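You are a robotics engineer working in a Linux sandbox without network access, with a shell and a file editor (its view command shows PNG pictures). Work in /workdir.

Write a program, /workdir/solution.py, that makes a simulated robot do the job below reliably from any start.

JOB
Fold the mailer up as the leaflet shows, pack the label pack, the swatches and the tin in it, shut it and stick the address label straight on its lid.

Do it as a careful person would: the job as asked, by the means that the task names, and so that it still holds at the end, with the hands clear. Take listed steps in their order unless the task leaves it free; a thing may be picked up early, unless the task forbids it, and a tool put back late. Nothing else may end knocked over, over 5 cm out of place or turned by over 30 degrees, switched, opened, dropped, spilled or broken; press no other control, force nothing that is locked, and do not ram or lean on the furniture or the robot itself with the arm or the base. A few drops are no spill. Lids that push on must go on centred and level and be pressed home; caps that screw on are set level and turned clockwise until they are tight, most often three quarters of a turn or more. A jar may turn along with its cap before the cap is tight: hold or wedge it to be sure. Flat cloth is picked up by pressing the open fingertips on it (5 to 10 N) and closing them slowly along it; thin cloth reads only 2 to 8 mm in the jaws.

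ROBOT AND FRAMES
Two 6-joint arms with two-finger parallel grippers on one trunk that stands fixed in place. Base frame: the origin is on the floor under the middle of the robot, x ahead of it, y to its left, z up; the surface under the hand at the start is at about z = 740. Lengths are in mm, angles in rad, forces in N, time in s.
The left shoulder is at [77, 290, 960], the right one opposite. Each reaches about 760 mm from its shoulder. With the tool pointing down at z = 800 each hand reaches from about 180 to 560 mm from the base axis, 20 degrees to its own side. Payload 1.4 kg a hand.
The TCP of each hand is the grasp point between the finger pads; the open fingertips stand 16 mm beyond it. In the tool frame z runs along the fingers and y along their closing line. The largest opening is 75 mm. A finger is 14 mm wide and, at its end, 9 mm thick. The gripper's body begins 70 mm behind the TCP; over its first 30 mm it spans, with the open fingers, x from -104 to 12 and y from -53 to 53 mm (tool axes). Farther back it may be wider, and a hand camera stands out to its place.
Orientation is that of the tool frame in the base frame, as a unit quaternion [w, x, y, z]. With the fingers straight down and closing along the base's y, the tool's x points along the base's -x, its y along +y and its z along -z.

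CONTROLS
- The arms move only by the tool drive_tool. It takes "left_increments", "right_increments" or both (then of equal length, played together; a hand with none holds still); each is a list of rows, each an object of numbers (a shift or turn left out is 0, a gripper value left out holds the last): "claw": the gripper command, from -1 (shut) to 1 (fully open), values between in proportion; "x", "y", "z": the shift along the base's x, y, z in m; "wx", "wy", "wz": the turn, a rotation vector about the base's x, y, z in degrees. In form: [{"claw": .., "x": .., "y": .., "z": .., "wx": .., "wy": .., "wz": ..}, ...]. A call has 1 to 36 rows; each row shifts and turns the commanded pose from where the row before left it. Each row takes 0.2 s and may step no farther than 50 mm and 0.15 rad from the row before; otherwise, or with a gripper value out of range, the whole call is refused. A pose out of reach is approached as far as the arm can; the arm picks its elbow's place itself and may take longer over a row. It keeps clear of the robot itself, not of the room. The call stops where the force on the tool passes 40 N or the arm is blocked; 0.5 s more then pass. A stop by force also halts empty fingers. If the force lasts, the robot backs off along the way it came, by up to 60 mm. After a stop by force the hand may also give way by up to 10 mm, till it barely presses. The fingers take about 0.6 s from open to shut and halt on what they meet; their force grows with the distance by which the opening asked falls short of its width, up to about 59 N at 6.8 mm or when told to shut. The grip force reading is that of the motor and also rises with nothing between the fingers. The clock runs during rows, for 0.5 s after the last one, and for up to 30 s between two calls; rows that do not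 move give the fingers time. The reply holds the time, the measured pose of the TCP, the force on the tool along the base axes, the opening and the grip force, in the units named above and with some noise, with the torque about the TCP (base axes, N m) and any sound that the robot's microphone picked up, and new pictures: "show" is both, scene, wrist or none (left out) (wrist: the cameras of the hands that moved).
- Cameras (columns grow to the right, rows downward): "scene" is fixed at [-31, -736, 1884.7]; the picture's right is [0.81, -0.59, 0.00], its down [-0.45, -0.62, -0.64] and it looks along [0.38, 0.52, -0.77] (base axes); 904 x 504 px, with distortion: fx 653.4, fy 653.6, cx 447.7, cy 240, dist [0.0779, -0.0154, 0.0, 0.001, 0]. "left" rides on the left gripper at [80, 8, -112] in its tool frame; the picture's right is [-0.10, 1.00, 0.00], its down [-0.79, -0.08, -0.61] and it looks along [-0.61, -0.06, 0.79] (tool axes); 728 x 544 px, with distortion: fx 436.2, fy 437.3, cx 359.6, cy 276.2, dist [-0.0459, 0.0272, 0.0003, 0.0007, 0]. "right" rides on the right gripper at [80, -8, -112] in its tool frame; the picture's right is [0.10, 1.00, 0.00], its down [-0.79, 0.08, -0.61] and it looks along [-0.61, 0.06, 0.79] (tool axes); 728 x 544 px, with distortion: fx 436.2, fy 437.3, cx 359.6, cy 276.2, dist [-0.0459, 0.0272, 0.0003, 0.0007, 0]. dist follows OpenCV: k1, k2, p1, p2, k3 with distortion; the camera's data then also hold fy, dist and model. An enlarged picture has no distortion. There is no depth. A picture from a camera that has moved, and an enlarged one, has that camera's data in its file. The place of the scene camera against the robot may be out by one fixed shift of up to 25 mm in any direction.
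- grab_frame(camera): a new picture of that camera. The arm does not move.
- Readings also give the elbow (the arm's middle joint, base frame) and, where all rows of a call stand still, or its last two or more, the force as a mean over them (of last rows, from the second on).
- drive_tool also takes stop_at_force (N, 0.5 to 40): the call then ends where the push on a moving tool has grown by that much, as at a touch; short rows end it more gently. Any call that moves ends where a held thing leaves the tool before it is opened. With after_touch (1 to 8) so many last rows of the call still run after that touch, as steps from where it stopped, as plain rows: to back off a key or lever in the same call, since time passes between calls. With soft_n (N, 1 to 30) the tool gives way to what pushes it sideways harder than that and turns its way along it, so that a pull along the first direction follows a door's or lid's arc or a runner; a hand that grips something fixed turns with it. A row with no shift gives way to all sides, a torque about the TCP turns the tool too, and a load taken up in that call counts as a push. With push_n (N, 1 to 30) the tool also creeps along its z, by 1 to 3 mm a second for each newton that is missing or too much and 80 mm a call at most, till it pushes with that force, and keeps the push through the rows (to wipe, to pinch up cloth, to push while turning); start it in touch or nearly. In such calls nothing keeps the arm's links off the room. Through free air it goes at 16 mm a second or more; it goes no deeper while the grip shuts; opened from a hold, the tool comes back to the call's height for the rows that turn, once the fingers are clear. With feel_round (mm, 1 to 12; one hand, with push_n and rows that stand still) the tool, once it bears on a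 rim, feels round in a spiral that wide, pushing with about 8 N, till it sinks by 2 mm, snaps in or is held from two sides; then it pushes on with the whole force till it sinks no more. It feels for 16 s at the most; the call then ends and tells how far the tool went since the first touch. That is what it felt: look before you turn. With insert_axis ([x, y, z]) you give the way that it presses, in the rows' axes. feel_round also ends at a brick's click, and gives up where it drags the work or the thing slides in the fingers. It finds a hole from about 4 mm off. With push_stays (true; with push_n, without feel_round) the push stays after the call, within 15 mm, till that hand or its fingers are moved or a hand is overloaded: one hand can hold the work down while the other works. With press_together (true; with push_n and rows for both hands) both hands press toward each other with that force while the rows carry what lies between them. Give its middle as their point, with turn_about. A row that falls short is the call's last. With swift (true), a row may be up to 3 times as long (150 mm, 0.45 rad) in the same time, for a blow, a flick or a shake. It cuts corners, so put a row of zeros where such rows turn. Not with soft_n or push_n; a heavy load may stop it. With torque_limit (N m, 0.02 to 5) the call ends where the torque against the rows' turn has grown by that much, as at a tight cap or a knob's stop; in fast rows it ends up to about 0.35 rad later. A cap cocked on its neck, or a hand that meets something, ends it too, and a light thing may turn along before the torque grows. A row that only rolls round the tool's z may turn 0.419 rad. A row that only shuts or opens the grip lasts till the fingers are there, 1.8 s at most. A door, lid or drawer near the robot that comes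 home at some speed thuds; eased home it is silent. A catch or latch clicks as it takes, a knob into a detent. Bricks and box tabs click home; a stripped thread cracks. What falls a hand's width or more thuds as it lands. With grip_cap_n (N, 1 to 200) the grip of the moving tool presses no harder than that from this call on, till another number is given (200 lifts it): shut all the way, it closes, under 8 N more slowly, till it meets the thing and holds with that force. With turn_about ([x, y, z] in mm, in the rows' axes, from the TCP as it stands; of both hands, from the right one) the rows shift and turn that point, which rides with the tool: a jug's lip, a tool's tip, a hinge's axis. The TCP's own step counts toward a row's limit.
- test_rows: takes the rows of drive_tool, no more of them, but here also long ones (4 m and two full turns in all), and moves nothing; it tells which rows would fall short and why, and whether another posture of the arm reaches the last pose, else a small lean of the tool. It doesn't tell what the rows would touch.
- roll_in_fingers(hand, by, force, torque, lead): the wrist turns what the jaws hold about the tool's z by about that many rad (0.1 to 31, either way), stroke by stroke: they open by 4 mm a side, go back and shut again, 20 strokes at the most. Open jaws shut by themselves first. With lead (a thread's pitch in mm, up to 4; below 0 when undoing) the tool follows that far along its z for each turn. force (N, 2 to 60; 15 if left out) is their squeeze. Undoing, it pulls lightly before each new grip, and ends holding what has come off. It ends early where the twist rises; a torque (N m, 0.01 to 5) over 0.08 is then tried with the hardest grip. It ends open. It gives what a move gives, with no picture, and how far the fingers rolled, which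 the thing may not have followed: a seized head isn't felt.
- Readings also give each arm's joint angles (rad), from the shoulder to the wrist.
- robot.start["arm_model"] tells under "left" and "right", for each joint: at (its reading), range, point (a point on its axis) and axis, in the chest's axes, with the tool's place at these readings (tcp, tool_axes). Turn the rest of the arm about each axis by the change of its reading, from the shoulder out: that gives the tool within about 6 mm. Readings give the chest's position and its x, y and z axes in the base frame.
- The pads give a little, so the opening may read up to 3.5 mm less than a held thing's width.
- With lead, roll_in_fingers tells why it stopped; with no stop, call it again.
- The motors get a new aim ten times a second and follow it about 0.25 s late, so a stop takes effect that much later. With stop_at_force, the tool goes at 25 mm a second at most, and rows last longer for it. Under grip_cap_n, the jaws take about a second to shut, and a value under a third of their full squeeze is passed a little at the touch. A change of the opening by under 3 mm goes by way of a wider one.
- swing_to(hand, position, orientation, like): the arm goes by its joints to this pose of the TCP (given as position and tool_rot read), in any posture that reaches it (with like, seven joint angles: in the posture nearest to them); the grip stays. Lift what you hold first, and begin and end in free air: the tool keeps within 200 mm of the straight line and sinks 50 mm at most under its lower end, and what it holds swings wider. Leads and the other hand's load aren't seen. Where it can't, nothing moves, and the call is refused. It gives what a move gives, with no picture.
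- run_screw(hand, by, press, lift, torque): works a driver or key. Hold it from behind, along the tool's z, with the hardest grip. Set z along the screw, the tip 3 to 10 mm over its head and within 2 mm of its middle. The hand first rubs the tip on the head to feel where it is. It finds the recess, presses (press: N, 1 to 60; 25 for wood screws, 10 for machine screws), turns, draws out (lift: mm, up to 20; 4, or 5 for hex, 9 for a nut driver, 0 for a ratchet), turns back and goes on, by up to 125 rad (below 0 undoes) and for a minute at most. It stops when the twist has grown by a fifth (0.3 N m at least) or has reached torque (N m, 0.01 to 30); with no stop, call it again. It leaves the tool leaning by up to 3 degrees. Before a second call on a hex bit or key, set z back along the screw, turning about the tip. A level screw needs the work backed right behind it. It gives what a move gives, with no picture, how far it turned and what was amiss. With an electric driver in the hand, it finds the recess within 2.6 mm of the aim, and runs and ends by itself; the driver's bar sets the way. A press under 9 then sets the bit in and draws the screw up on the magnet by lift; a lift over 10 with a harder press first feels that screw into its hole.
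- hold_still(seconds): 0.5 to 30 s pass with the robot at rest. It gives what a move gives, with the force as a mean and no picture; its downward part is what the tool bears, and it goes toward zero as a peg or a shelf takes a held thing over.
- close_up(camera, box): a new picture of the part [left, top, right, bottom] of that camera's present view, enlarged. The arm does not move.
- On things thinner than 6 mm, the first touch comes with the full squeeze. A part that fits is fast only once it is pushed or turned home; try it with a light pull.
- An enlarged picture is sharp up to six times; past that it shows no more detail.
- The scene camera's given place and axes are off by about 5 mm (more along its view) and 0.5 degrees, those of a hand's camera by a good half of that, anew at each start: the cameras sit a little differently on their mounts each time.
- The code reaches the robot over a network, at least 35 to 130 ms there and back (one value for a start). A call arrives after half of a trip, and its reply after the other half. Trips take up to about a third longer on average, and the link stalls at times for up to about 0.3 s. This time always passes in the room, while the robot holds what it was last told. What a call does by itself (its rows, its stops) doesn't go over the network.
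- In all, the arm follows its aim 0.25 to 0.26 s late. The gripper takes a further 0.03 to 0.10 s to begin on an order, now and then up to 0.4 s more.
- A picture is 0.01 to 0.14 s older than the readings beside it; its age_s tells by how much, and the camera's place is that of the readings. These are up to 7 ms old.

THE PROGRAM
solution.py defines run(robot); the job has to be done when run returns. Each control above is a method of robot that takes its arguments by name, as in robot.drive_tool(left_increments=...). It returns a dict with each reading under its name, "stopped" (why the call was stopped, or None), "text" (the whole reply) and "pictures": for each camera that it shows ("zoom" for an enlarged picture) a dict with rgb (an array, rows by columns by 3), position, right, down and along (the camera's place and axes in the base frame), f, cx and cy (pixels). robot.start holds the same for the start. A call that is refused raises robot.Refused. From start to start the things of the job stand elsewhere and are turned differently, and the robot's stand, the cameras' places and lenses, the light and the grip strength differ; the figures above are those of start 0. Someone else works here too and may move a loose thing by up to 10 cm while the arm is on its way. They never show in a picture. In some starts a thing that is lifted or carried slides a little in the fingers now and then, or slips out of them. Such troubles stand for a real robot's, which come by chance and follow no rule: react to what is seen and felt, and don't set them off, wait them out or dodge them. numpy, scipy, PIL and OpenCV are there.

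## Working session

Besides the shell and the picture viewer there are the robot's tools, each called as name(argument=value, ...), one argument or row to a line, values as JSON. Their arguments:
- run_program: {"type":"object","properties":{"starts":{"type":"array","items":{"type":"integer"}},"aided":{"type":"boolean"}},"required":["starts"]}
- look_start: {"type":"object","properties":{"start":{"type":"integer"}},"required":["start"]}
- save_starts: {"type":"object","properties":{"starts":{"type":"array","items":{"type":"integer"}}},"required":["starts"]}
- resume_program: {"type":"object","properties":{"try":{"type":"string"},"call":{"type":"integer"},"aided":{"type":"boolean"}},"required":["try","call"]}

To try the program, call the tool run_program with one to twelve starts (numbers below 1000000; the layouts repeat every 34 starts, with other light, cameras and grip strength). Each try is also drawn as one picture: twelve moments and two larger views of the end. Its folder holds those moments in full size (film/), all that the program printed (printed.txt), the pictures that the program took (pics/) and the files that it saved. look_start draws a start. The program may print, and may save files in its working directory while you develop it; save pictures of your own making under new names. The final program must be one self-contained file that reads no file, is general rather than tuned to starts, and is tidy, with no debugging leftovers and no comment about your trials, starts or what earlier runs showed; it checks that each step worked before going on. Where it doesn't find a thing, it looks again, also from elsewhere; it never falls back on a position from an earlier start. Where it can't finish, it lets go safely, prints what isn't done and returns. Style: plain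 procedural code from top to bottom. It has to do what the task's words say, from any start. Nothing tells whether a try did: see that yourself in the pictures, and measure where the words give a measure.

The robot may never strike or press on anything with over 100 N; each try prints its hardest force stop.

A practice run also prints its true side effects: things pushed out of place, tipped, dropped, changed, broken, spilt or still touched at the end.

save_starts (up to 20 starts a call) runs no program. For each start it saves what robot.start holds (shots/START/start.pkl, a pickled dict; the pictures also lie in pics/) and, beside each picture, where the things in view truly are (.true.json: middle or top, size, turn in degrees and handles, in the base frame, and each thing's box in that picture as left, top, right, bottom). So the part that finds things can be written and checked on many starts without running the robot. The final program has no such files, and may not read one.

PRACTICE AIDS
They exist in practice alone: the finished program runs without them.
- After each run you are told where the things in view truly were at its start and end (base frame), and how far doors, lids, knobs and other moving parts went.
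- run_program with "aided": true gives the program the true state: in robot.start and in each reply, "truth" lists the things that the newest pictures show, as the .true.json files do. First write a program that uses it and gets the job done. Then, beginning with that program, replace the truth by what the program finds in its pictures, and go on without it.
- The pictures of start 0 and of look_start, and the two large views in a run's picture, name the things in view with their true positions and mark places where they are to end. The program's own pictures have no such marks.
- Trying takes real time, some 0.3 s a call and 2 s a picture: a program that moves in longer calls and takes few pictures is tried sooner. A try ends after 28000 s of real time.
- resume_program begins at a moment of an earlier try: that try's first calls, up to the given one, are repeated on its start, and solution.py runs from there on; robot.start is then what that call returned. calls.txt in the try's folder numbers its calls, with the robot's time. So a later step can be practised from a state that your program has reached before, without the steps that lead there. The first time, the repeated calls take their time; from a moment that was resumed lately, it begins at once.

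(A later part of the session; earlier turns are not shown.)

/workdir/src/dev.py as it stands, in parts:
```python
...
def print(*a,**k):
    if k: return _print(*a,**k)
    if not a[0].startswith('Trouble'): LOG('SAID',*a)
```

```bash
cd /workdir; sed -n 1,25p src/b_wthings.py; sed -n 1,12p src/c_plan.py; cat tools/views.py; ls runs/096_start67/film; tail -20 runs/096_start67/printed.txt | cut -c1-400
```

```text
# ---------------------------------------------------------------- the loose things

LABEL_SIZE = (60.0, 105.0, 0.0)
LABEL_HEIGHT = 815.0
RING = np.array([(np.cos(angle), np.sin(angle)) for angle in np.radians(np.arange(0, 360, 10))])
THINGS = {
    "label pack": SimpleNamespace(
        corners=(CUBE + Z / 2) * (80, 45, 16), width=45, height=TABLE,
        levels=[("warm", 0.25), ("orange", 0.12)]
        + [("peach", level) for level in (0.14, 0.2, 0.26, 0.32, 0.38, 0.45)]),
    "swatches": SimpleNamespace(
        corners=(CUBE + Z / 2) * (75, 42, 17), width=42, height=TABLE,
        levels=[("blue", level) for level in (-0.1, 0.08, 0.2, 0.32)]),
    "tin": SimpleNamespace(
        corners=np.array([(*spoke * 24.5, z) for spoke in RING for z in (0, 17)]), width=49, height=TABLE,
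        levels=[("green", 0.05), ("green", 0.12)]),
    "address label": SimpleNamespace(
        corners=CUBE * LABEL_SIZE, width=0, height=LABEL_HEIGHT,
        levels=[("white", level) for level in (0.45, 0.55, 0.65, 0.75, 0.85, 0.93)])}


def point_on_plane(view, pixel, height):
    picture, camera = view.picture, view.camera
    ray = camera[:3, :3] @ [(pixel[0] - picture["cx"]) / picture["f"], (pixel[1] - picture["cy"]) / picture["f"], 1]
    return camera[:3, 3] + ray * (height - camera[2, 3]) / min(ray[2], -0.05)
# ---------------------------------------------------------------- where to work

PACKED = {"label pack": SimpleNamespace(hand=0, down=-40, final=-42, heading=90, lean=26),
          "swatches": SimpleNamespace(hand=0, down=22, final=0, heading=90, lean=22),
          "tin": SimpleNamespace(hand=1, down=52, final=52, heading=180, lean=0)}
RIM = edge_points([OUTLINE], 0, 14)[0]
HANDS_AT_SIDES = np.array([(side * x, y, 0) for side in (-1, 1)
                           for x, y in ((324, -7), (324, 50), (324, 111), (313, -70), (252, 189))])
HANDS_AT_EARS = np.array([(-125, -110, 0), (125, -110, 0)])
HAND_AT_FRONT = np.array([(x, -222, 0) for x in (50, 90, 130, 170)])


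"""exec this: loads src, gives load(run) -> (start, job, views)"""
import pickle,glob,sys,time,os,numpy as np
exec(''.join(open(f).read() for f in sorted(glob.glob('/workdir/src/[a-w]_*.py'))))
np.set_printoptions(suppress=True,linewidth=200,precision=1)
def LOG(*a): print(*a)
def MARK(*a): pass
def records(run):
    f=open(f'/workdir/runs/{run}/views.pkl','rb'); out=[]
    try:
        while 1: out.append(pickle.load(f))
    except EOFError: return out
def mkjob(run):
    st=pickle.load(open(f'/workdir/runs/{run}/start.pkl','rb'))
    return SimpleNamespace(arms=[make_arm(st,n) for n in HANDS],sightings=[],placings=[],clicks=0)
def mkview(job,r,errors=False):
    pic=dict(r['picture'],rgb=cv2.imdecode(r['png'],1))
    for a,s in zip(job.arms,r['arms']):
        a.joints,a.lag,a.width=s['joints'],s['lag'],s['width']; a.aim=a.joints
        if errors: a.error=s['error']
        a.pose=true_pose(a,a.joints,a.lag)
    job.robot=SimpleNamespace(grab_frame=lambda camera:{'pictures':{camera:pic}})
    v=hand_view(job,job.arms[r['name']=='right']); v.rec=r; return v
def sheet(ims,cols,size,path='/workdir/v/a.png'):
    ims=[cv2.resize(i,size,interpolation=cv2.INTER_AREA) for i in ims]; ims+=[ims[0]*0]*(-len(ims)%cols)
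    cv2.imwrite(path,np.vstack([np.hstack(ims[i:i+cols]) for i in range(0,len(ims),cols)])[:,:,::-1])
00_0s.png
01_130s.png
02_312s.png
03_697s.png
04_793s.png
05_963s.png
06_1028s.png
07_1036s.png
08_1089s.png
09_1123s.png
10_1193s.png
11_1321s.png
```

```bash
cd /workdir; cat src/b_x_state.py; cat src/dev.py | head -120
```

```text
# ---------------------------------------------------------------- how the mailer stands

FOLDS = list(PANELS)[1:]


def describe_panel(name):
    """Points round a panel with their directions, the crease that each lies on, and the panel's sides."""
    panel = PANELS[name]
    panel.rim, panel.along = edge_points([panel.outline], CARD / 2, 5)
    panel.joins = np.full(len(panel.rim), -1)
    for number, fold in enumerate(FOLDS):
        other = PANELS[fold]
        if name in (fold, other.parent):
            panel.joins[np.abs(panel.rim @ other.out - other.crease) < 0.1] = number
    hull = cv2.convexHull(panel.outline.astype(np.float32))[:, 0]
    outward = (np.roll(hull, -1, 0) - hull)[:, ::-1] * (1, -1)
    panel.sides = np.c_[outward, -(outward * hull).sum(1)].T


for panel_name in PANELS:
    describe_panel(panel_name)


def panel_poses(box, angles):
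    poses = {"base": box}
    for name in FOLDS:
        poses[name] = poses[PANELS[name].parent] @ fold_of(name, angles[name])
    return poses


def silhouette(view, poses, shrink=1):
    mask = np.zeros(np.array(view.hidden.shape) // shrink, np.uint8)
    corners = [carry(poses[name], np.insert(panel.outline, 2, CARD / 2, 1)) for name, panel in PANELS.items()]
    pixels = np.round((project(view.picture, view.camera, np.vstack(corners)) + 0.5) * 16 / shrink - 8).astype(np.int32)
    for polygon in np.split(pixels, np.cumsum([len(own) for own in corners])[:-1]):
        cv2.fillPoly(mask, [polygon], 1, shift=4)
    return mask


def overlap(views, box, angles):
    """The area of card in the pictures that the mailer would cover, less the other area that it would."""
    poses = panel_poses(box, angles)
    return sum(np.vdot(silhouette(view, poses, 4), view.card) for view in views)


def edges_in_sight(view, poses, angles):
    """The points on the panels' rims that a camera sees, their directions and their panels' numbers."""
    eye, parts = view.camera[:3, 3], []
    sharp = np.array([abs(angles[name]) > 40 for name in FOLDS] + [True])
    for number, (name, panel) in enumerate(PANELS.items()):
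        facing = np.sign(carry(inverse(poses[name]), eye)[2])
        shown = sharp[panel.joins]
        points = panel.rim + facing * CARD / 2 * Z + np.cross(panel.along, Z) * (panel.joins >= 0)[:, None]
        parts.append((carry(poses[name], points[shown]), facing * panel.along[shown] @ poses[name][:3, :3].T,
                      np.full(shown.sum(), number)))
    points, directions, owners = (np.concatenate(part) for part in zip(*parts))
    free = carry(inverse(view.camera), points)[:, 2] > 30
    for number, (name, panel) in enumerate(PANELS.items()):
        start, ends = (carry(inverse(poses[name]), places) - CARD / 2 * Z for places in (eye, points))
        hits = start + (ends - start) * (start[2] / (start[2] - ends[:, 2] + 1e-9))[:, None]
        free &= ~((start[2] * ends[:, 2] < 0) & (owners != number)
                  & (hits[:, :2] @ panel.sides[:2] + panel.sides[2] < 0).all(1))
    return points[free], directions[free], owners[free]


def match_edges(view, poses, angles, reach):
    """The rim points in sight, and how far from each the picture shows an edge. Against the table
    the card is the yellower side; against other card it is lighter or darker."""
    points, directions, owners = edges_in_sight(view, poses, angles)
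    pixels = project(view.picture, view.camera, points)
    misses = []
    for score in (view.score, view.shade, -view.shade):
        found, normals, good, visible = find_edges(view, score, view.camera, points, directions, reach, 14)
        misses.append(np.where(good, ((found - pixels) * normals).sum(1), np.inf))
    inside = sample(silhouette(view, poses), (pixels + 5 * normals)[:, None], 0)[:, 0] > 0
    misses = np.where(inside, np.where(np.abs(misses[2]) + 1.5 < np.abs(misses[1]), misses[2], misses[1]), misses[0])
    return points[visible], normals[visible], owners[visible], misses[visible]


def agreement(views, box, angles):
    poses = panel_poses(box, angles)
    misses = np.concatenate([match_edges(view, poses, angles, 3)[3] for view in views])
    return np.sum(1 / (1 + (misses / 2.5) ** 2) - 0.45) + overlap(views, box, angles) / 2


def search_pose(views, box, angles, steps):
    """Shift and turn the mailer in ever smaller steps for as long as it covers more of the card."""
    best = overlap(views, box, angles)
    for step in steps:
        for _ in range(8):
            trials = [box @ change for size in (-step, step) for change in (
                shift(x=size), shift(y=size), turn(Z, size / 2.5), turn(Z, size / 2.5, 120 * Y))]
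            scores = [overlap(views, trial, angles) for trial in trials]
            if max(scores) <= best:
                break
            box, best = trials[int(np.argmax(scores))], max(scores)
    return box


def refine(views, box, angles, spreads, reaches):
    """Fit the pose and the angles to the edges. Gives them, and the share of the rims that was found."""
    moved_by = np.array([[fold in lineage(name) for fold in FOLDS] for name in PANELS])
    spread = np.r_[20, 20, 1.5, 0.015, 0.015, 0.2, np.radians([spreads.get(name, 1.5) for name in FOLDS])]
    change, share = np.zeros(len(spread)), 0.0
    for reach in reaches:
        pose = box @ frame(rotation(change[3:6]), change[:3])
        now = {name: angles[name] + np.degrees(step) for name, step in zip(FOLDS, change[6:])}
        poses = panel_poses(pose, now)
        axes = np.array([*pose[:3, :3].T] + [poses[name][:3, :3] @ np.cross(PANELS[name].out, Z) for name in FOLDS])
        hinges = np.array([pose[:3, 3]] * 3 + [carry(poses[name], PANELS[name].out * PANELS[name].crease + Z * CARD / 2)
                                               for name in FOLDS])
        slopes, misses = [], []
        for view in views:
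            points, normals, owners, miss = match_edges(view, poses, now, reach)
            pixels = project(view.picture, view.camera, points)
            pull = np.stack([((project(view.picture, view.camera, points + axis) - pixels) * normals).sum(1)
                             for axis in (X, Y, Z)], 1)
            turns = (np.cross(axes, points[:, None] - hinges) * pull[:, None]).sum(2)
            slopes.append(np.c_[pull @ pose[:3, :3], turns[:, :3], turns[:, 3:] * moved_by[owners]])
            misses.append(miss)
        slope, miss = np.vstack(slopes), np.concatenate(misses)
        share = np.sum(np.abs(miss) < 1.5) / max(len(miss), 60)
        slope, miss, step = slope[np.isfinite(miss)], miss[np.isfinite(miss)], np.zeros(len(spread))
        for _ in range(4):
            trust = 0.15 / (1 + (3 * (miss - slope @ step) / reach) ** 2) ** 2
            step = np.linalg.solve(slope.T @ (slope * trust[:, None]) + np.diag(spread ** -2.0),
                                   slope.T @ (trust * miss) - change / spread ** 2)
        change += step
    pose = box @ frame(rotation(change[3:6]), change[:3])
    return (flat(*pose[:2, 3], yaw_of(pose)),
            {name: angles[name] + np.degrees(step) for name, step in zip(FOLDS, change[6:])}, share)


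def lineage(name):
    return [name] + lineage(PANELS[name].parent) if name else []


def fit_from(views, box, angles, changed):
    angles, spreads = dict(angles), dict.fromkeys(changed, 15.0)

    def scan(measure, step):
        for name in sorted(changed, key=FOLDS.index):
            trials = np.r_[angles[name], np.arange(-60 if "front ear" in name else -10, 125, step)]
            scores = np.array([measure(views, box, {**angles, name: angle}) for angle in trials])
            angles[name] = trials[np.argmax(scores - np.abs(trials - trials[0]) / 15)]

    for steps in ((32, 16, 8), (8, 4, 2)):
        box = search_pose(views, box, angles, steps)
        scan(overlap, 5)
    box, angles, _ = refine(views, box, angles, spreads, (14, 10, 7, 5, 4))
    scan(agreement, 4)
    return refine(views, box, angles, spreads, (6, 4, 3, 3))


def fit_mailer(views, box, angles, expected):
    """The mailer's pose and angles from these views, and how well they fit.
    The creases for which an angle is expected may stand anyhow."""
    for view in views:
        view.score = card_score(view)
        view.shade = np.where(view.hidden, np.nan, cv2.GaussianBlur(view.picture["rgb"][..., 1] * 1.0, (0, 0), 0.7))
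        card = np.where(view.hidden, 0, np.sign(view.tints["warm"] - 0.22))
        view.card = cv2.resize(card, None, fx=0.25, fy=0.25, interpolation=cv2.INTER_AREA)
    fits = [fit_from(views, box, {**angles, **expected}, expected)]
    if any(min(abs(fits[0][1][name] - angle), abs(angles[name] - angle)) > 15 for name, angle in expected.items()):
        fits.append(fit_from(views, box, angles, expected))
    return max(fits, key=lambda fit: agreement(views, *fit[:2]))
import pickle, time, glob, os
np.set_printoptions(suppress=True, linewidth=220, precision=1)
KNOWN=set()
class Spy:
    def __init__(s, robot, n=0):
        s.r=robot; s.n=n; s.start=robot.start; s.Refused=robot.Refused; s.truth={}; s.last=None; s.t=0; s.pic=0; s.seen=[]; s.fresh=False; s.recent=[]
    def known(s,l):
        k=re.sub(r'[-\d.]+','',l)[:25]; r=k in KNOWN; KNOWN.add(k); return r
    def __getattr__(s, k):
        f=getattr(s.r,k)
        def g(**kw):
            s.n+=1; r=f(**kw); s.last=r; s.t=r.get('time',s.t); s.pic+=bool(r.get('pictures'))
            if r.get('truth') and r.get('pictures'): s.truth={**s.truth,**{t['name'].replace('mailer ',''):t for t in r['truth']}}; s.seen=[t['name'].replace('mailer ','') for t in r['truth']]; s.fresh=True; s.recent=(s.recent if k=='grab_frame' and kw['camera']!='scene' else [])+s.seen
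            if k=='drive_tool': s.recent=[]
            for l in r['text'].split('\n'):
                if l.strip() and not l.startswith(('truth','time','left_','right_','chest','picture','pics')) and (k=='drive_tool' and any(w in l for w in('thud','crack','short','stopped')) and not('held thing' in l and 'z' in l[:0]) or not s.known(l) and s.n>60): LOG('   ~',l[:200])
            return r
        return g
SPY=None; DRY=False
def LOG(*a):
    with open('log.txt','a') as f: print(f'[{SPY.n} {SPY.t:.0f}s]',*a,file=f)
SHORT={'front wall':'F','back wall':'B','lid':'L','tuck flap':'T'}
for s_,c_ in(('left','l'),('right','r')):
    for n_,k_ in(('front ear','fe'),('back ear','be'),('outer wall','O'),('wall top','P'),('inner wall','I'),('lid wing','W')): SHORT[s_+' '+n_]=c_+k_
def ANG(job=None):
    t=SPY.truth; o=' '.join(f"{k}{'=' if n in SPY.seen else '~'}{t[n]['now']:.0f}" for n,k in SHORT.items() if n in t and abs(t[n]['now'])>0.6)
    if 'mailer' in t: o+=f" box={[int(x) for x in t['mailer']['centre']]},{t['mailer']['yaw']:.0f},t{t['mailer']['tilt']}"
    return o
def ST(job,tag,*arms):
    o=''
    for a in arms:
        I=inverse(job.box); p=carry(I@a.pose,TIP*Z); o+=f' {a.name[0]}:tip{p} err{p-carry(I@a.goal,TIP*Z)} F{I[:3,:3]@a.force} w{a.width:.0f}'
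    LOG(tag,o,ANG() if getattr(SPY,'fresh',0) is True else ''); SPY.fresh=False
def SNAP(job,tag,cams=('scene',),at=(0,40,30),size=260):
    for c in cams:
        if c=='scene':
            p=job.scene; C=camera_pose(p); P=carry(job.box,at); uv=project(p,C,P); w=size*p['f']/np.linalg.norm(P-C[:3,3])
            b=[max(0,int(uv[0]-w)),max(0,int(uv[1]-w*.56)),min(903,int(uv[0]+w)),min(503,int(uv[1]+w*.56))]
            im=SPY.close_up(camera='scene',box=b)['pictures']['zoom']['rgb']
        else: im=SPY.grab_frame(camera=c)['pictures'][c]['rgb']
        im=im[:,:,::-1].copy(); cv2.putText(im,f'{SPY.n} {tag}',(5,28),0,1,(0,0,255),2); cv2.imwrite(f's{SPY.n:04d}_{tag}_{c}.jpg',im)
_tr=take_readings
def take_readings(job,reply):
    _tr(job,reply)
    with open('rec.pkl','ab') as f:
        for a in job.arms:
            if hasattr(a,'aim') and a.name+'_moment' in reply: pickle.dump((SPY.n,a.name,a.width,a.aim.copy(),a.joints.copy(),a.lag.copy(),a.push.copy(),a.force.copy(),np.array(reply[a.name+'_moment']),a.pose.copy()),f)
def TPOSE(job,name,z=TABLE):
    m=SPY.truth[name]; return job.D@flat(*m['centre'][:2],m['yaw'],z)
TN={'front':'front wall','back':'back wall','lid':'lid','tuck':'tuck flap'}
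for s_,w_ in((-1,'left'),(1,'right')):
    for k_,n_ in(('front ear','front ear'),('back ear','back ear'),('outer','outer wall'),('top','wall top'),('inner','inner wall'),('wing','lid wing')): TN[k_,s_]=w_+' '+n_
MARKS=True; PICS=()
def MARK(job,tag,*arms):
    if not MARKS: return
    if PICS: SNAP(job,str(tag).replace(' ',''),[a.name if c=='hand' else c for c in PICS for a in arms[:1]])
    else: SPY.grab_frame(camera='scene')
    ST(job,tag,*arms)
def short(k): return k if isinstance(k,str) else ''.join(w[0] for w in k[0].split())+'-+'[k[1]>0]
def CHECK(job,box,angles,share,expected):
    SPY.fresh=False; T=SPY.truth; seen=set(SPY.recent); SPY.recent=[]
    with open('states.pkl','ab') as f: pickle.dump((SPY.n,dict(T),job.D,box,angles,seen),f)
    o=f'==> ({box[0,3]:.0f},{box[1,3]:.0f},{yaw_of(box):.0f}) sh{share:.2f}'
    if 'mailer' in seen:
        d=inverse(TPOSE(job,'mailer'))@box
        if np.abs(d[:2,3]).max()>2.5 or abs(yaw_of(d))>1.4: o+=f' OFF{d[:2,3]} {yaw_of(d):.1f} t{T["mailer"]["tilt"]}'
    for k in FOLDS:
        t=T[TN[k]]['now'] if TN[k] in seen else None; off=t is not None and abs(t-angles[k])>4
        if off or k in(expected or {}) and (len(expected)<9 or abs(angles[k]-job.angles[k])>4): o+=f' {short(k)}:{angles[k]:.0f}'+(f'!{t:.0f}' if off else '')
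    LOG(o)
_ob=observe
def observe(job,expected=None):
    global TAG
    TAG=('observe',expected or {},dict(job.angles),job.box.copy())
    if not DRY: _ob(job,expected); TAG=''; return
    free=[a for a in job.arms if not a.push.any()]
    for a in free: a.opening=75
    look_from(job,REST,*free); job.angles.update(expected or {})
    if job.angles['front']==0 and getattr(job,'dry',0): job.box=job.first
_sb=slide_blank
def slide_blank(job,*a,**k): job.dry=1; _sb(job,*a,**k)
_sl=see_label
def see_label(job):
    global TAG,fit_label
    if DRY: fit_label=lambda v,p,hanging=0:(p,1)
    TAG='label'; p=_sl(job); TAG=''
    if 'address label' in SPY.truth and not DRY: d=inverse(TPOSE(job,'address label',815))@p; LOG('label vs truth',d[:3,3],round((yaw_of(d)+90)%180-90,1))
    return p
def ZOOM(job,tag,arm,at,size):
    p=SPY.grab_frame(camera=arm.name)['pictures'][arm.name]; C=arm.pose@lens_of(arm); P=carry(job.box,at); uv=project(p,C,P); w=size*p['f']/np.linalg.norm(P-C[:3,3])
    if DRY: return
    b=[max(0,int(uv[0]-w)),max(0,int(uv[1]-w*.75)),min(727,int(uv[0]+w)),min(543,int(uv[1]+w*.75))]
    im=SPY.close_up(camera=arm.name,box=b)['pictures']['zoom']['rgb'][:,:,::-1].copy(); cv2.putText(im,f'{SPY.n} {tag}',(5,28),0,1,(0,0,255),2); cv2.imwrite(f's{SPY.n:04d}_{tag}.jpg',im)
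def LAB(job):
    T=SPY.truth; t=T.get('address label')
    if t and not DRY and 'lid' in T: m=T['mailer']; LOG('   label-goal',carry(inverse(flat(*T['lid']['centre'][:2],m['yaw'])),np.array(t['centre']))-(20,0,0),round((t['yaw']-m['yaw']+90)%180-90,1),np.array(t['foot_top_z'])-740)
_las=look_at_spot
def look_at_spot(job):
    global TAG
    TAG='hang' if job.arms[1].opening<1 else 'end'; v=_las(job); TAG=''
    if not DRY: ZOOM(job,'spot',job.arms[0],(20,10,70),85)
    return v
_hv=hand_view
TAG=''
def hand_view(job,arm):
    v=_hv(job,arm)
    if not DRY:
        p={k:x for k,x in v.picture.items() if k!='rgb'}
        with open('views.pkl','ab') as f:
            pickle.dump(dict(n=SPY.n,tag=TAG,name=arm.name,png=cv2.imencode('.png',v.picture['rgb'])[1],picture=p,truth=dict(SPY.truth),seen=list(SPY.seen),
                arms=[dict(joints=a.joints.copy(),lag=a.lag.copy(),width=a.width,error=a.error.copy()) for a in job.arms],box=getattr(job,'box',None),angles=dict(getattr(job,'angles',{}))),f)
    return v

def DUMP(job,tag):
    pickle.dump({k:v for k,v in job.__dict__.items() if k not in('robot','reply','sightings')},open(tag+'.pkl','wb'))
_survey=survey
def survey(job):
    job.scene=job.robot.start['pictures']['scene']
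    if DRY:
        for a in job.arms: take_over(job,a)
```

```bash
cd /workdir; cat > /tmp/tr.py <<'E'
import pickle,sys,numpy as np
np.set_printoptions(suppress=True,precision=1,linewidth=200)
for run in sys.argv[1:]:
    f=open(f'/workdir/runs/{run}/states.pkl','rb'); S=[]
    try:
        while 1: S.append(pickle.load(f))
    except EOFError: pass
    print('##',run)
    # last state with lid<30
    for n,T,D,box,ang,seen in S:
        if 'tin' in seen and T['lid']['now']<50 and T['tuck flap']['now']>60:
            m=T['mailer']; a=np.radians(m['yaw']); R=np.array([[np.cos(a),np.sin(a)],[-np.sin(a),np.cos(a)]])
            o=''
            for k in('label pack','swatches','tin'):
                t=T[k]; p=R@(np.array(t['centre'][:2])-m['centre'][:2]); o+=f" {k[:3]}{'=' if k in seen else '~'}{p} y{(t['yaw']-m['yaw'])%180:.0f} t{t['tilt']} top{t['foot_top_z'][1]-740}"
            print(n,o)
    last=S[-1][1]
E
python3 /tmp/tr.py 096_start{41,52,55,57,58,61,62,66,67}; python3 - <<'E'
import pickle
f=open('/workdir/runs/096_start67/states.pkl','rb'); S=[]
try:
    while 1: S.append(pickle.load(f))
except EOFError: pass
T=S[-1][1]
for k in ('label pack','swatches','tin','tuck flap','lid','mailer','left lid wing','front wall'): print(T[k])
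E
```

```text
## 096_start41
{'name': 'label pack', 'centre': [368.0, 51.0, 751.0], 'size': [80.0, 45.0, 16.0], 'yaw': 1.0, 'tilt': 0, 'foot_top_z': [743.0, 759.0]}
{'name': 'swatches', 'centre': [410.0, -33.0, 751.0], 'size': [75.0, 42.0, 17.0], 'yaw': -168.0, 'tilt': 0, 'foot_top_z': [743.0, 760.0]}
{'name': 'tin', 'centre': [441.0, -71.0, 751.0], 'size': [49.0, 49.0, 17.0], 'yaw': -30.0, 'tilt': 0, 'foot_top_z': [743.0, 760.0]}
{'name': 'mailer tuck flap', 'centre': [362.0, -39.0, 788.0], 'handles': [[360.0, -39.0, 768.0]], 'moves': 'turns', 'axis': [0.19, -0.98, 0.0], 'pivot': [365.0, -38.0, 816.0], 'now': 89.4, 'shut_open': [90.0, 0.0]}
{'name': 'mailer lid', 'centre': [421.0, -27.0, 810.0], 'moves': 'turns', 'axis': [0.19, -0.98, 0.0], 'pivot': [477.0, -16.0, 804.0], 'now': 89.1, 'shut_open': [90.0, 0.0]}
{'name': 'mailer', 'centre': [414.0, -28.0, 741.0], 'size': [196.0, 118.0, 3.0], 'yaw': -79.0, 'tilt': 0, 'foot_top_z': [740.0, 743.0]}
{'name': 'mailer left lid wing', 'centre': [401.0, 58.0, 787.0], 'handles': [[387.0, 56.0, 766.0]], 'moves': 'turns', 'axis': [-0.98, -0.19, 0.1], 'pivot': [406.0, 59.0, 810.0], 'now': 88.9, 'shut_open': [90.0, 0.0]}
{'name': 'mailer front wall', 'centre': [356.0, -40.0, 773.0], 'moves': 'turns', 'axis': [-0.19, 0.98, 0.0], 'pivot': [356.0, -40.0, 741.0], 'now': 90.0, 'shut_open': [90.0, 0.0]}Traceback (most recent call last):
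  File "/tmp/tr.py", line 11, in <module>
    if 'tin' in seen and T['lid']['now']<50 and T['tuck flap']['now']>60:
                         ~^^^^^^^
KeyError: 'lid'
```

```bash
cd /workdir; sed -i "s/if 'tin' in seen and T\['lid'\]/if 'lid' in T and 'tuck flap' in T and 'tin' in seen and T['lid']/" /tmp/tr.py; python3 /tmp/tr.py 096_start{41,52,55,57,58,61,62,66,67} | awk '/##/{print l; print; l=""; next}{l=$0}END{print l}'; awk '{n=substr($1,2)+0} n>=588' runs/096_start67/log.txt | sed -E 's/ [lr][fb]e.\S+| [lr][OIP].\S+//g' | cut -c1-200 | tail -38
```

```text
## 096_start41
671  lab=[-55.9  -6. ] y90 t0 top19.0 swa=[ 2.1 -4. ] y90 t0 top20.0 tin=[54.1 -4.1] y137 t0 top20.0
## 096_start52
591  lab=[-57.9   3. ] y83 t0 top19.0 swa=[ 0.7 -5. ] y89 t0 top20.0 tin=[55.8 -4.9] y61 t0 top20.0
## 096_start55
598  lab=[-57.  -4.] y84 t0 top19.0 swa=[  2. -11.] y88 t0 top20.0 tin=[54. 20.] y13 t0 top20.0
## 096_start57
578  lab=[-59.  -7.] y88 t0 top19.0 swa=[ 2. -6.] y90 t0 top20.0 tin=[59. 18.] y12 t0 top20.0
## 096_start58
581  lab=[-55.  -2.] y87 t0 top19.0 swa=[ 5. -2.] y89 t0 top20.0 tin=[53. -1.] y171 t0 top20.0
## 096_start61
552  lab=[-56.  -1.] y85 t0 top19.0 swa=[ 2.9 -8.1] y89 t0 top20.0 tin=[55.  1.] y58 t0 top20.0
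## 096_start62
606  lab=[-60.8 -11.1] y89 t0 top19.0 swa=[ 0.1 -4. ] y89 t0 top20.0 tin=[51.9  5.9] y58 t0 top20.0
## 096_start66
643  lab=[-59.7 -10.9] y92 t0 top19.0 swa=[-0.4 -8. ] y88 t0 top20.0 tin=[53.7 -6.8] y154 t0 top20.0
## 096_start67
624  lab=[-53.3 -16.1] y90 t0 top19.0 swa=[ 4.8 -9.1] y90 t0 top20.0 tin=[55.9 -9. ] y47 t0 top20.0
[588 1046s] ==> (374,-1,-90) sh0.82 lid:-4 tuck:87 w-:-0 w+:-2
[593 1060s] gripped  l:tip[-121.6   74.2  129.4] err[-0.6  0.1 -2.1] F[-0.6  0.9  0.2] w2 r:tip[122.3  75.7 132.3] err[1.3 0.3 1. ] F[ 0.   1.2 -0.3] w2 F~90 B~84 L=-2 T~157 lW=-1 rW=-2 box=[374, -3, 
[595 1065s] bent  l:tip[-98.   41.9 134.8] err[-0.9 -0.1 -1.5] F[-3.4 -2.2  0.1] w2 r:tip[ 95.6  42.5 137.3] err[-1.6  0.4  1. ] F[ 1.6 -2.6  1.7] w2 F~90 B~84 T=85 lW=71 rW=73 box=[373, -3, 744],-89,
[600 1072s] ==> (375,-0,-89) sh0.83 lid:-4 w-:34 w+:35
[607 1088s] in  l:tip[-95.8  50.5 140.3] err[-3.5 -0.3 -3. ] F[-3.7 -4.4 -0.6] w28 r:tip[ 95.6  49.7 141.3] err[ 3.3 -1.1 -2. ] F[ 5.3 -4.   0.2] w27 F~90 B~84 L=-2 T=85 lW=84 rW=84 box=[374, -3, 742]
[609 1089s] clamp  l:tip[-92.6  50.3 138.6] err[-1.  -0.5 -4.6] F[-8.4 -2.1  1.7] w28 r:tip[ 92.6  49.6 140.4] err[ 1.  -1.2 -2.9] F[ 9.5 -3.6  2.4] w27 F~90 B~84 L=-2 T=85 lW=86 rW=87 box=[373, -4, 7
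[611 1091s] 98  l:tip[-92.1  30.9 132.9] err[-0.5  1.8 -2.8] F[-10.2   3.3   1.5] w28 r:tip[ 90.9  30.2 135.1] err[-0.6  1.1 -0.7] F[10.   2.9  2.3] w27 F~90 B~84 L=11 T=85 lW=88 rW=88 box=[372, -4, 7
[613 1093s] 114  l:tip[-91.5  12.2 125. ] err[0.1 1.7 2.7] F[-9.8  2.7  2.7] w28 r:tip[ 90.9  11.2 126.6] err[-0.6  0.7  4.3] F[9.5 1.9 2. ] w27 F~90 B~84 L=19 T~85 lW=88 rW=88 box=[372, -4, 741],-89,
[615 1095s] 130  l:tip[-90.3   2.  114.6] err[ 1.2  5.5 10.4] F[-11.4   1.4   3.5] w28 r:tip[ 90.6   1.2 115.6] err[-0.9  4.7 11.3] F[10.3  1.4  1.5] w27 F~90 B~84 L=32 T~85 lW=90 rW=89 box=[373, -4, 
[617 1097s] 146  l:tip[-89.7  -8.1  85. ] err[1.7 3.3 3.1] F[-10.5   0.1   3.2] w28 r:tip[ 91.7 -10.1  83.8] err[0.3 1.2 1.8] F[10.5  1.   3.1] w27 F~90 B~84 L~32 T=85 lW=88 rW=88 box=[381, -4, 741],-
[624 1106s] ==> (373,0,-89) sh0.79 lid:41 w-:84 w+:90
[630 1121s] 34  r:tip[  9.1 -19.6 115.1] err[ 2.6 -2.6  4.2] F[-1.5  1.1  2.7] w26 F=90 B=84 L=62 T=110 lW=88 rW=88 box=[381, -2, 741],-90,t0
[632 1123s] 20  r:tip[  8.3 -23.6  90.8] err[ 1.8  2.7 -0.4] F[ 0.1 -0.4  4. ] w26 F=90 B=84 L=78 T=105 lW=89 rW=89 box=[386, -3, 741],-89,t0
[634 1127s] 0  r:tip[  9.6 -35.8  74. ] err[ 3.1 10.2  5.6] F[ 2.5 -3.7  6.6] w54 F=90 B=84 L=91 T=88 lW=89 rW=89 box=[384, -3, 741],-90,t0
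[636 1128s] pressed  r:tip[ 11.2 -35.9  72.3] err[ 4.7 10.2  6.9] F[ 2.2 -4.1 20.5] w54 F=90 B=83 L=91 T=87 lW~89 rW=89 box=[384, -3, 741],-90,t0
[642 1143s] ==> (381,-3,-89) sh0.93 OFF[ 4.  -0.3] 0.5 t0 lid:91 tuck:81!87 w-:84!89
[654 1167s] ==> (432,-11,-76) sh0.92 lid:91 tuck:82!88 w-:84!89
[660 1178s] label fit 1.0 [-1.3  3.3  0.6]
[660 1178s] label vs truth [-1.9  2.9  0.6] 0.1
[671 1193s] gripped  r:tip[428.1 -20.6  87.9] err[ 2.6  2.5 12.3] F[-1.6 -2.9  2.1] w0 F=90 B~83 L=91 T=88 lW=89 rW=89 box=[436, -15, 741],-76,t0
[685 1211s]    ~ 2.83 times; it has an f, cx and cy of its own
[685 1211s] hangs 1.0 [-5.6 51.8 22.9] -0.3
[685 1211s]    label-goal [  0.4   7.3 118. ] -1.0 [ 86. 149.]
[692 1220s] down  r:tip[ 25.4 -26.3  87.7] err[3.2 1.9 5.3] F[-0.4  0.2  3.7] w0 F=90 B=83 L=90 T=88 lW=89 rW=89 box=[437, -14, 741],-77,t0
[692 1220s]    label-goal [ 7.9  0.7 78. ] 0.0 [66. 90.]
[706 1250s] peeled under [  3.2 -48.4   4. ] upper [  3.4 -12.6   1. ] F [1.2 4.8 5.7]
[707 1253s] free under [  2.5 -63.   69.6] upper [  2.6 -27.3  64.8] F [ 0.2 -0.1 -0.9]
[707 1253s]    label-goal [ 7.9  0.7 78. ] 0.0 [66. 90.]
[711 1261s] ==> (433,-11,-79) sh0.91 lid:91 tuck:83!88 w-:84!89
[719 1272s] final label 0.87 [4.8 2.  4.3] 1.7
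[719 1272s]    label-goal [ 7.3 -1.2 72. ] -1.0 [66. 77.]
[723 1277s] ==> (433,-10,-79) sh0.90 tuck:83!88 w-:84!89
[736 1302s] ==> (410,-25,-79) sh0.89 lid:90 tuck:83!89 w-:84!89
[744 1313s] final label 0.93 [7.3 1.6 1.6] 0.6
[744 1313s]    label-goal [ 7.5 -0.2 72. ] 0.0 [66. 77.]
[748 1317s] ==> (410,-25,-78) sh0.88 lid:90 tuck:84!89 w-:84!89
[748 1317s] SAID The mailer is folded, packed, shut and labelled.
[749 1317s] END F=90 B~85 L~89 T=89 lW=89 rW=89 box=[414, -28, 741],-79,t0
```

View /workdir/runs/096_start67/film.png

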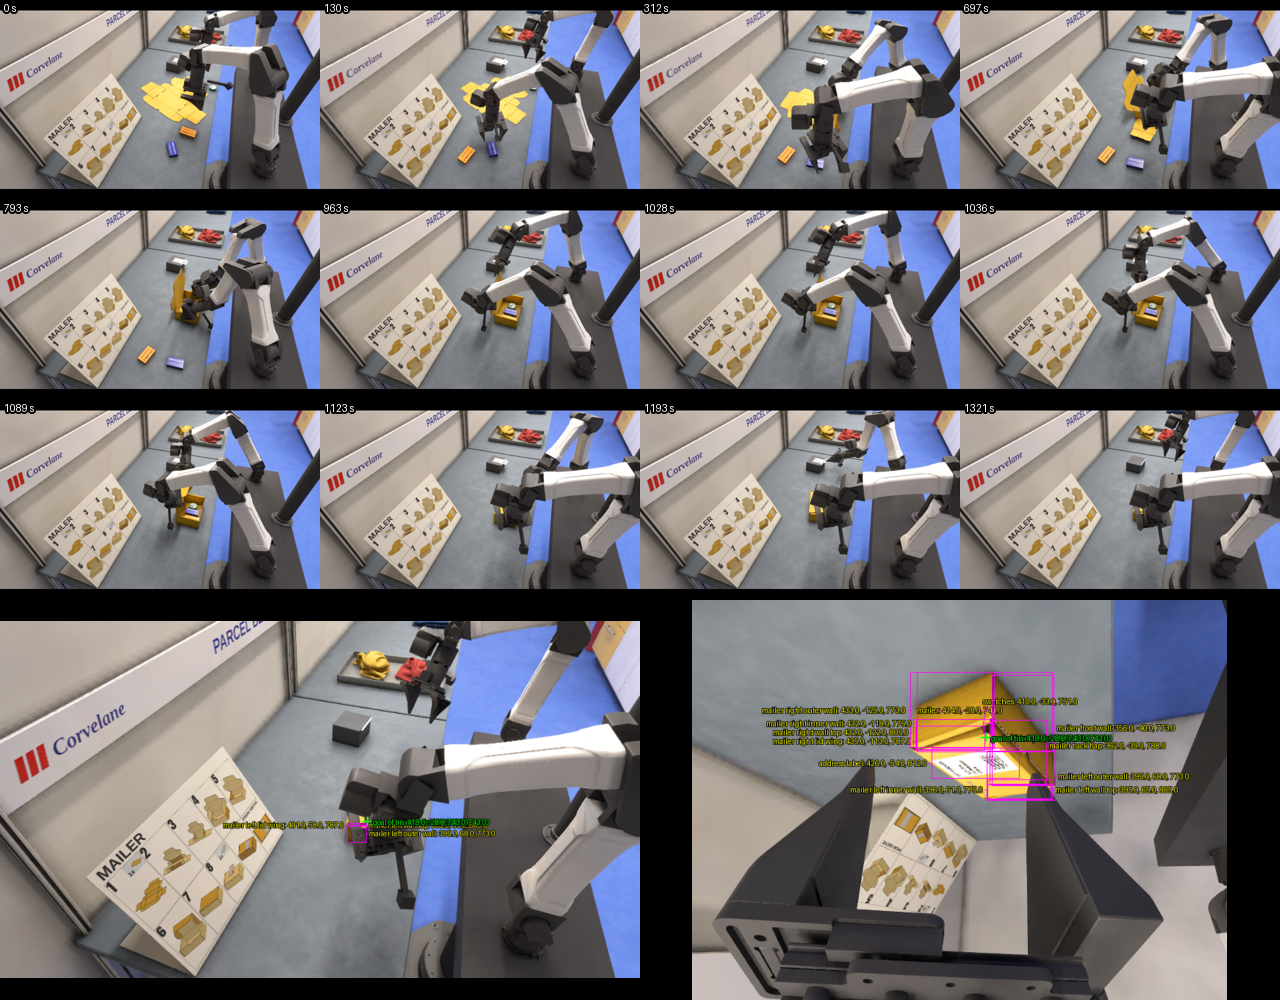

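```bash
cd /workdir; cat src/c_act.py
```

```text
# ---------------------------------------------------------------- holding and folding

SURVEY = [(310, 440, 950, -50, -5, 0), (310, 260, 950, 50, 5, 0), (440, 290, 1040, 10, 25, 0),
          (330, 190, 1000, -40, 15, 0)]
CLOSE = [(330, 105, 860, 60, -15, 40), (370, 100, 880, 40, -30, 10), (380, 185, 860, -10, 30, -30),
         (360, 200, 880, -60, 40, 35), (410, 160, 850, -70, 45, -35), (290, 170, 890, -140, -10, 0)]
BULK = [(85, 0, -120), (-44, 0, -167)] + [(x, y, -75) for x in (-104, 10) for y in (-53, 53)]
TRUNK = [(170, 485, 850)] + [(170, 485, 1100)] * 5
REST = (340, 280, 950, -62, 30, 0)
ELSEWHERE = [(0, 0, 0, 0, 0, 0), (35, 15, 20, 15, 0, 0), (15, 50, 0, 12, 0, 0)]


def viewpoint(arm, x, y, z, heading, back, aside):
    """A pose to look from, given for the left hand and mirrored for the right one."""
    heading *= arm.side
    return hand((x, y * arm.side, z), heading, carry(turn(Z, heading), (-back, aside * arm.side, 0)))


def look_from(job, place, *arms):
    swing(job, *(item for arm in arms for item in (arm, viewpoint(arm, *place))))
    return look(job, *arms)


def rest_pose(arm):
    return viewpoint(arm, *REST)


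def loose_creases(job):
    """The angles of the creases that can still move: a locked side wall holds its ears, the front and the back."""
    def is_loose(name):
        if name in ("front", "back"):
            return not job.locked
        return name in ("lid", "tuck") or name[0] == "wing" or name[1] not in job.locked

    return {name: job.angles[name] for name in FOLDS if is_loose(name)}


def observe(job, expected=None):
    """Look at the mailer with the free hands. The creases for which an angle is expected have just been worked."""
    free = [arm for arm in job.arms if not arm.push.any()]
    for arm in free:
        arm.opening = 75
    views = look_from(job, REST, *free)
    fits = [fit_mailer(views, job.box, job.angles, expected or {})]
    if fits[0][2] < 0.6:
        views += look_from(job, SURVEY[3], *free)
        look_from(job, REST, *free)
        fits += [fit_mailer(views, box, job.angles, {**loose_creases(job), **(expected or {})})
                 for box in (job.box, fits[0][0])]
    box, angles, share = max(fits, key=lambda fit: fit[2])
    CHECK(job,box,angles,share,expected)
    if share < 0.35:
        raise Trouble("the mailer could not be made out")
    job.box, job.angles = box, angles


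def set_down(job, arm, goal):
    move(job, arm, [shift(z=15) @ goal, point(shift(z=1) @ goal, speed=35), point(shift(z=1) @ goal, 75),
                    point(shift(z=2) @ goal), shift(z=25) @ goal, goal @ shift(z=-75)])
    arm.taken_from = None


def put_back(job, arm):
    """Bring a carried thing back to where it lay."""
    move(job, arm, shift(z=max(0, TABLE + 125 - arm.goal[2, 3])) @ arm.goal)
    swing(job, arm, shift(z=105) @ arm.taken_from)
    set_down(job, arm, arm.taken_from)


def withdraw(job):
    """Set down or let go of whatever the hands hold, and lift them clear."""
    for arm in job.arms:
        take_over(job, arm)
    for arm in job.arms:
        for back in (35, 0):
            try:
                if arm.taken_from is not None and arm.width > 30:
                    put_back(job, arm)
                elif arm.goal[2, 3] < TABLE + 190:
                    away = arm.goal @ shift(z=-back)
                    move(job, arm, [point(arm.goal, min(75, arm.width + 18)), point(arm.goal), shift(z=10) @ away,
                                    shift(z=80) @ away], grip_cap_n=200)
                break
            except (Trouble, job.robot.Refused):
                take_over(job, arm)
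        arm.taken_from = None


def go_above(job, arm, pose, opening, height):
    """Bring a hand through free air to just over a pose. A hand that rests near there makes way."""
    other = job.arms[arm.side > 0]
    if np.allclose(other.goal, rest_pose(other)) and pose[1, 3] * other.side > 20:
        swing(job, other, viewpoint(other, *SURVEY[0]))
    arm.opening = opening
    swing(job, arm, shift(z=height) @ pose)


def press_down(job, force, *pairs, within=None):
    """Set fingertips gently on the card or the table and keep pressing: press_down(job, force, arm, pose, ...)."""
    pairs = list(zip(pairs[0::2], pairs[1::2]))
    move(job, *(item for arm, pose in pairs for item in (
        arm, [shift(z=22) @ pose, point(shift(z=8) @ pose, speed=40)])), within=within)
    move(job, *(item for arm, pose in pairs for item in (
        arm, [point(pose, speed=20), point(pose, push=-min(3, force / 2) * Z), point(pose, push=-force * Z)])))


def let_up(job, arm, height=70):
    move(job, arm, [point(arm.goal, push=arm.push / 3), point(arm.goal), shift(z=height) @ arm.goal])


def room_of(arm, path):
    """How far the joints stay from their limits, the elbow from straight and the hand from the trunk."""
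    ways = [as_point(way) for way in path]
    joints, room = posture(arm, ways[0].pose), np.inf
    for way in ways:
        joints, short = solve(arm, way.pose, joints)
        spare = np.minimum(joints - arm.limits[:, 0] - [0, 0, 0.6, 0, 0, 0], arm.limits[:, 1] - joints)
        commanded = chain(arm, joints + strain(arm, joints, way.push))[0]
        trunk = (np.abs(carry(commanded, BULK)) - TRUNK).max(1).min()
        room = min(room, trunk / 150, spare.min() if short < 1 else -0.7 - short / 100)
    return room


def within_reach(arm, make_path, leans=(0, 10, 20, 28, 36)):
    """The path for the least of these leans that leaves the joints enough room."""
    paths = [make_path(lean) for lean in leans]
    return paths[int(np.argmax([min(room_of(arm, path), 0.2) for path in paths]))]


def wrist_heading(arm, place):
    """The heading of the hand at a place when its wrist is not rolled."""
    away = np.asarray(place)[:2] - arm.points[0][:2]
    return np.degrees(np.arctan2(away[1], away[0]))


def reaching(arm, place, going=np.zeros(3)):
    """A hand that points down at a place, leaning toward its shoulder as far as its reach asks.
    If it is to slide that way, it also leans so that the fingertips trail the wrist."""
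    away = np.r_[np.asarray(place)[:2] - arm.points[0][:2], 0]
    inward, sideways = -unit(away), np.cross(Z, unit(away))
    lean = max(np.interp(np.linalg.norm(away), [440, 520, 590, 660], [0.01, 15, 30, 44]), 18 * going @ inward)
    return hand(place, wrist_heading(arm, place), inward * lean + sideways * 8 * (going @ sideways))


def on_table(pose, opening=0.0, height=0.0):
    """The pose raised or lowered till the lowest corner of the fingertips is at this height."""
    corners = carry(pose, [(x, y * (opening / 2 + 6.5), TIP) for x in (-7, 7) for y in (-1, 1)])
    return shift(z=TABLE + height - corners[:, 2].min()) @ pose


def slide_blank(job, move_by, turn_by, force=10, speed=75, radius=118):
    """One stroke of two fingertips that press on the flat blank. The card follows only in part."""
    middle = carry(job.box, MIDDLE)
    count = int(max(abs(turn_by) / 12, np.linalg.norm(move_by) / 40)) + 1
    starts, paths = [], []
    for arm in job.arms:
        places = np.array([middle + np.r_[move_by, 0] * part
                           + carry(turn(Z, turn_by * (part - 0.5)), arm.side * radius * Y)
                           for part in np.arange(count + 1) / count])
        ways = [unit(step) for step in np.gradient(places, axis=0)]
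        poses = [on_table(reaching(arm, place, way), 0, CARD + 1) for place, way in zip(places, ways)]
        starts += [arm, poses[0]]
        pushes = [force * (0.5 * way - Z) for way in ways]
        paths += [arm, [point(poses[0], push=(pushes[0] - force * Z) / 2), point(poses[0], push=pushes[0])]
                  + [point(pose, push=push) for pose, push in zip(poses[1:], pushes[1:])]
                  + [point(poses[-1], push=-force * Z), point(poses[-1], push=-force / 3 * Z), point(poses[-1]),
                     shift(z=50) @ poses[-1]]]
        arm.opening = 0
    swing(job, *(shift(z=50) @ item if k % 2 else item for k, item in enumerate(starts)))
    try:
        press_down(job, force, *starts)
        move(job, *paths, speed=speed)
    except Stopped:
        LOG('slide stopped')
        move(job, *(item for arm in job.arms for item in (arm, shift(z=50) @ arm.goal)))


def bring_blank(job, goal):
    for _ in range(10):
        turn_by = wrap(yaw_of(goal) - yaw_of(job.box))
        move_by = (carry(goal, MIDDLE) - carry(job.box, MIDDLE))[:2]
        if abs(turn_by) < 4 and np.linalg.norm(move_by) < 12:
            return
        stroke = np.clip(turn_by / 0.68, -72, 72)
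        slide_blank(job, move_by * 1.1, stroke)
        job.box = shift(*move_by) @ job.box @ turn(Z, 0.66 * stroke, MIDDLE)
        observe(job)
```

```bash
cd /workdir; sl(){ awk -v a=$2 -v b=$3 '{n=substr($1,2)+0} n>=a && n<=b' runs/$1/log.txt | sed -E 's/ [lr][fb]e.\S+| [lr][OIP].\S+//g' | cut -c1-${4:-190}; }; cat > sl <<'E'
#!/bin/bash
awk -v a=$2 -v b=$3 '{n=substr($1,2)+0} n>=a && n<=b' /workdir/runs/$1/log.txt | sed -E "${5:-s/ [lr][fb]e.\S+| [lr][OIP].\S+//g}" | cut -c1-${4:-190}
E
chmod +x sl; ./sl 096_start53 485 556; grep park runs/096_start53/log.txt; echo; ./sl 096_start63 455 556;  grep park runs/096_start63/log.txt; ls runs/096_start53/film runs/096_start63/film
```

```text
[488 865s] 33  l:tip[-86.8  34.8   2.6] err[  9.5 -10.2 -13.4] F[ 2.3 -2.2 30.6] w14 F~86 B~84 L~-1 lW~-2 rW~-1 box=[392, -20, 741],-90,t0
[497 878s] ==> (388,-16,-86) sh0.82 back:84 lid:-2
[509 899s] ==> (384,-2,-90) sh0.79 i-:95!99
[524 922s] in  l:tip[-41.5  -3.2  12.9] err[ 0.5 -0.2  1.8] F[ 1.7  0.7 -0.2] w44 F=90 B=84 lW~-1 rW~-1 box=[386, 1, 741],-91,t0
[529 930s] inside label pack None
[530 933s]    truly [-39.7  -8.4  11. ]
[548 956s] ==> (382,2,-91) sh0.78 i-:95!99
[548 956s] park label pack [755.9 298.4] [336. 332.] None
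[548 956s] TROUBLE pack ('label pack',) the left hand cannot reach [793. 298. 811.]
[554 962s] ==> (383,4,-91) sh0.84 lid:-2 tuck:2 w-:-1 i-:94!99 w+:-2
[554 962s] park label pack [755.9 298.4] [336. 332.] None
[554 962s] TROUBLE pack ('label pack',) the left hand cannot reach [793. 298. 811.]
[118 199s] park swatches [478.6 339.7] [448. 332.] 0
[133 222s] park tin [ 306.2 -352.6] [ 512. -352.] 0
[548 956s] park label pack [755.9 298.4] [336. 332.] None
[554 962s] park label pack [755.9 298.4] [336. 332.] None
[560 976s] park label pack [755.9 298.4] [336. 332.] None
[566 988s] park label pack [755.9 298.4] [336. 332.] None
[572 1001s] park label pack [755.9 298.4] [336. 332.] None

[466 868s] in  l:tip[-41.1  -3.7  12.9] err[ 0.9 -0.7  1.9] F[0.9 1.6 1. ] w44 F=89 B=84 L=-1 lW~-1 rW~-1 box=[377, -5, 741],-92,t0
[471 876s] inside label pack (array([-38.3,  74.7]), 172)
[472 879s]    truly [-39.8  -5.4  11. ]
[476 882s] ==> (384,8,-91) sh0.80
[494 909s] SEEK FAILED label pack
[494 909s] TROUBLE pack ('label pack',) the label pack is nowhere to be seen
[500 914s] ==> (323,-40,-123) sh0.86 lid:-3 tuck:-0 w-:-2 w+:-2
[517 944s] ==> (405,47,-96) sh0.78 t+:83!91
[553 1027s] SEEK FAILED label pack
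[553 1027s] TROUBLE pack ('label pack',) the label pack is nowhere to be seen
runs/096_start53/film:
00_0s.png
01_49s.png
02_122s.png
03_216s.png
04_334s.png
05_482s.png
06_687s.png
07_762s.png
08_812s.png
09_857s.png
10_912s.png
11_1023s.png

runs/096_start63/film:
00_0s.png
01_50s.png
02_133s.png
03_243s.png
04_370s.png
05_565s.png
06_670s.png
07_754s.png
08_799s.png
09_860s.png
10_1029s.png
11_1166s.png
```

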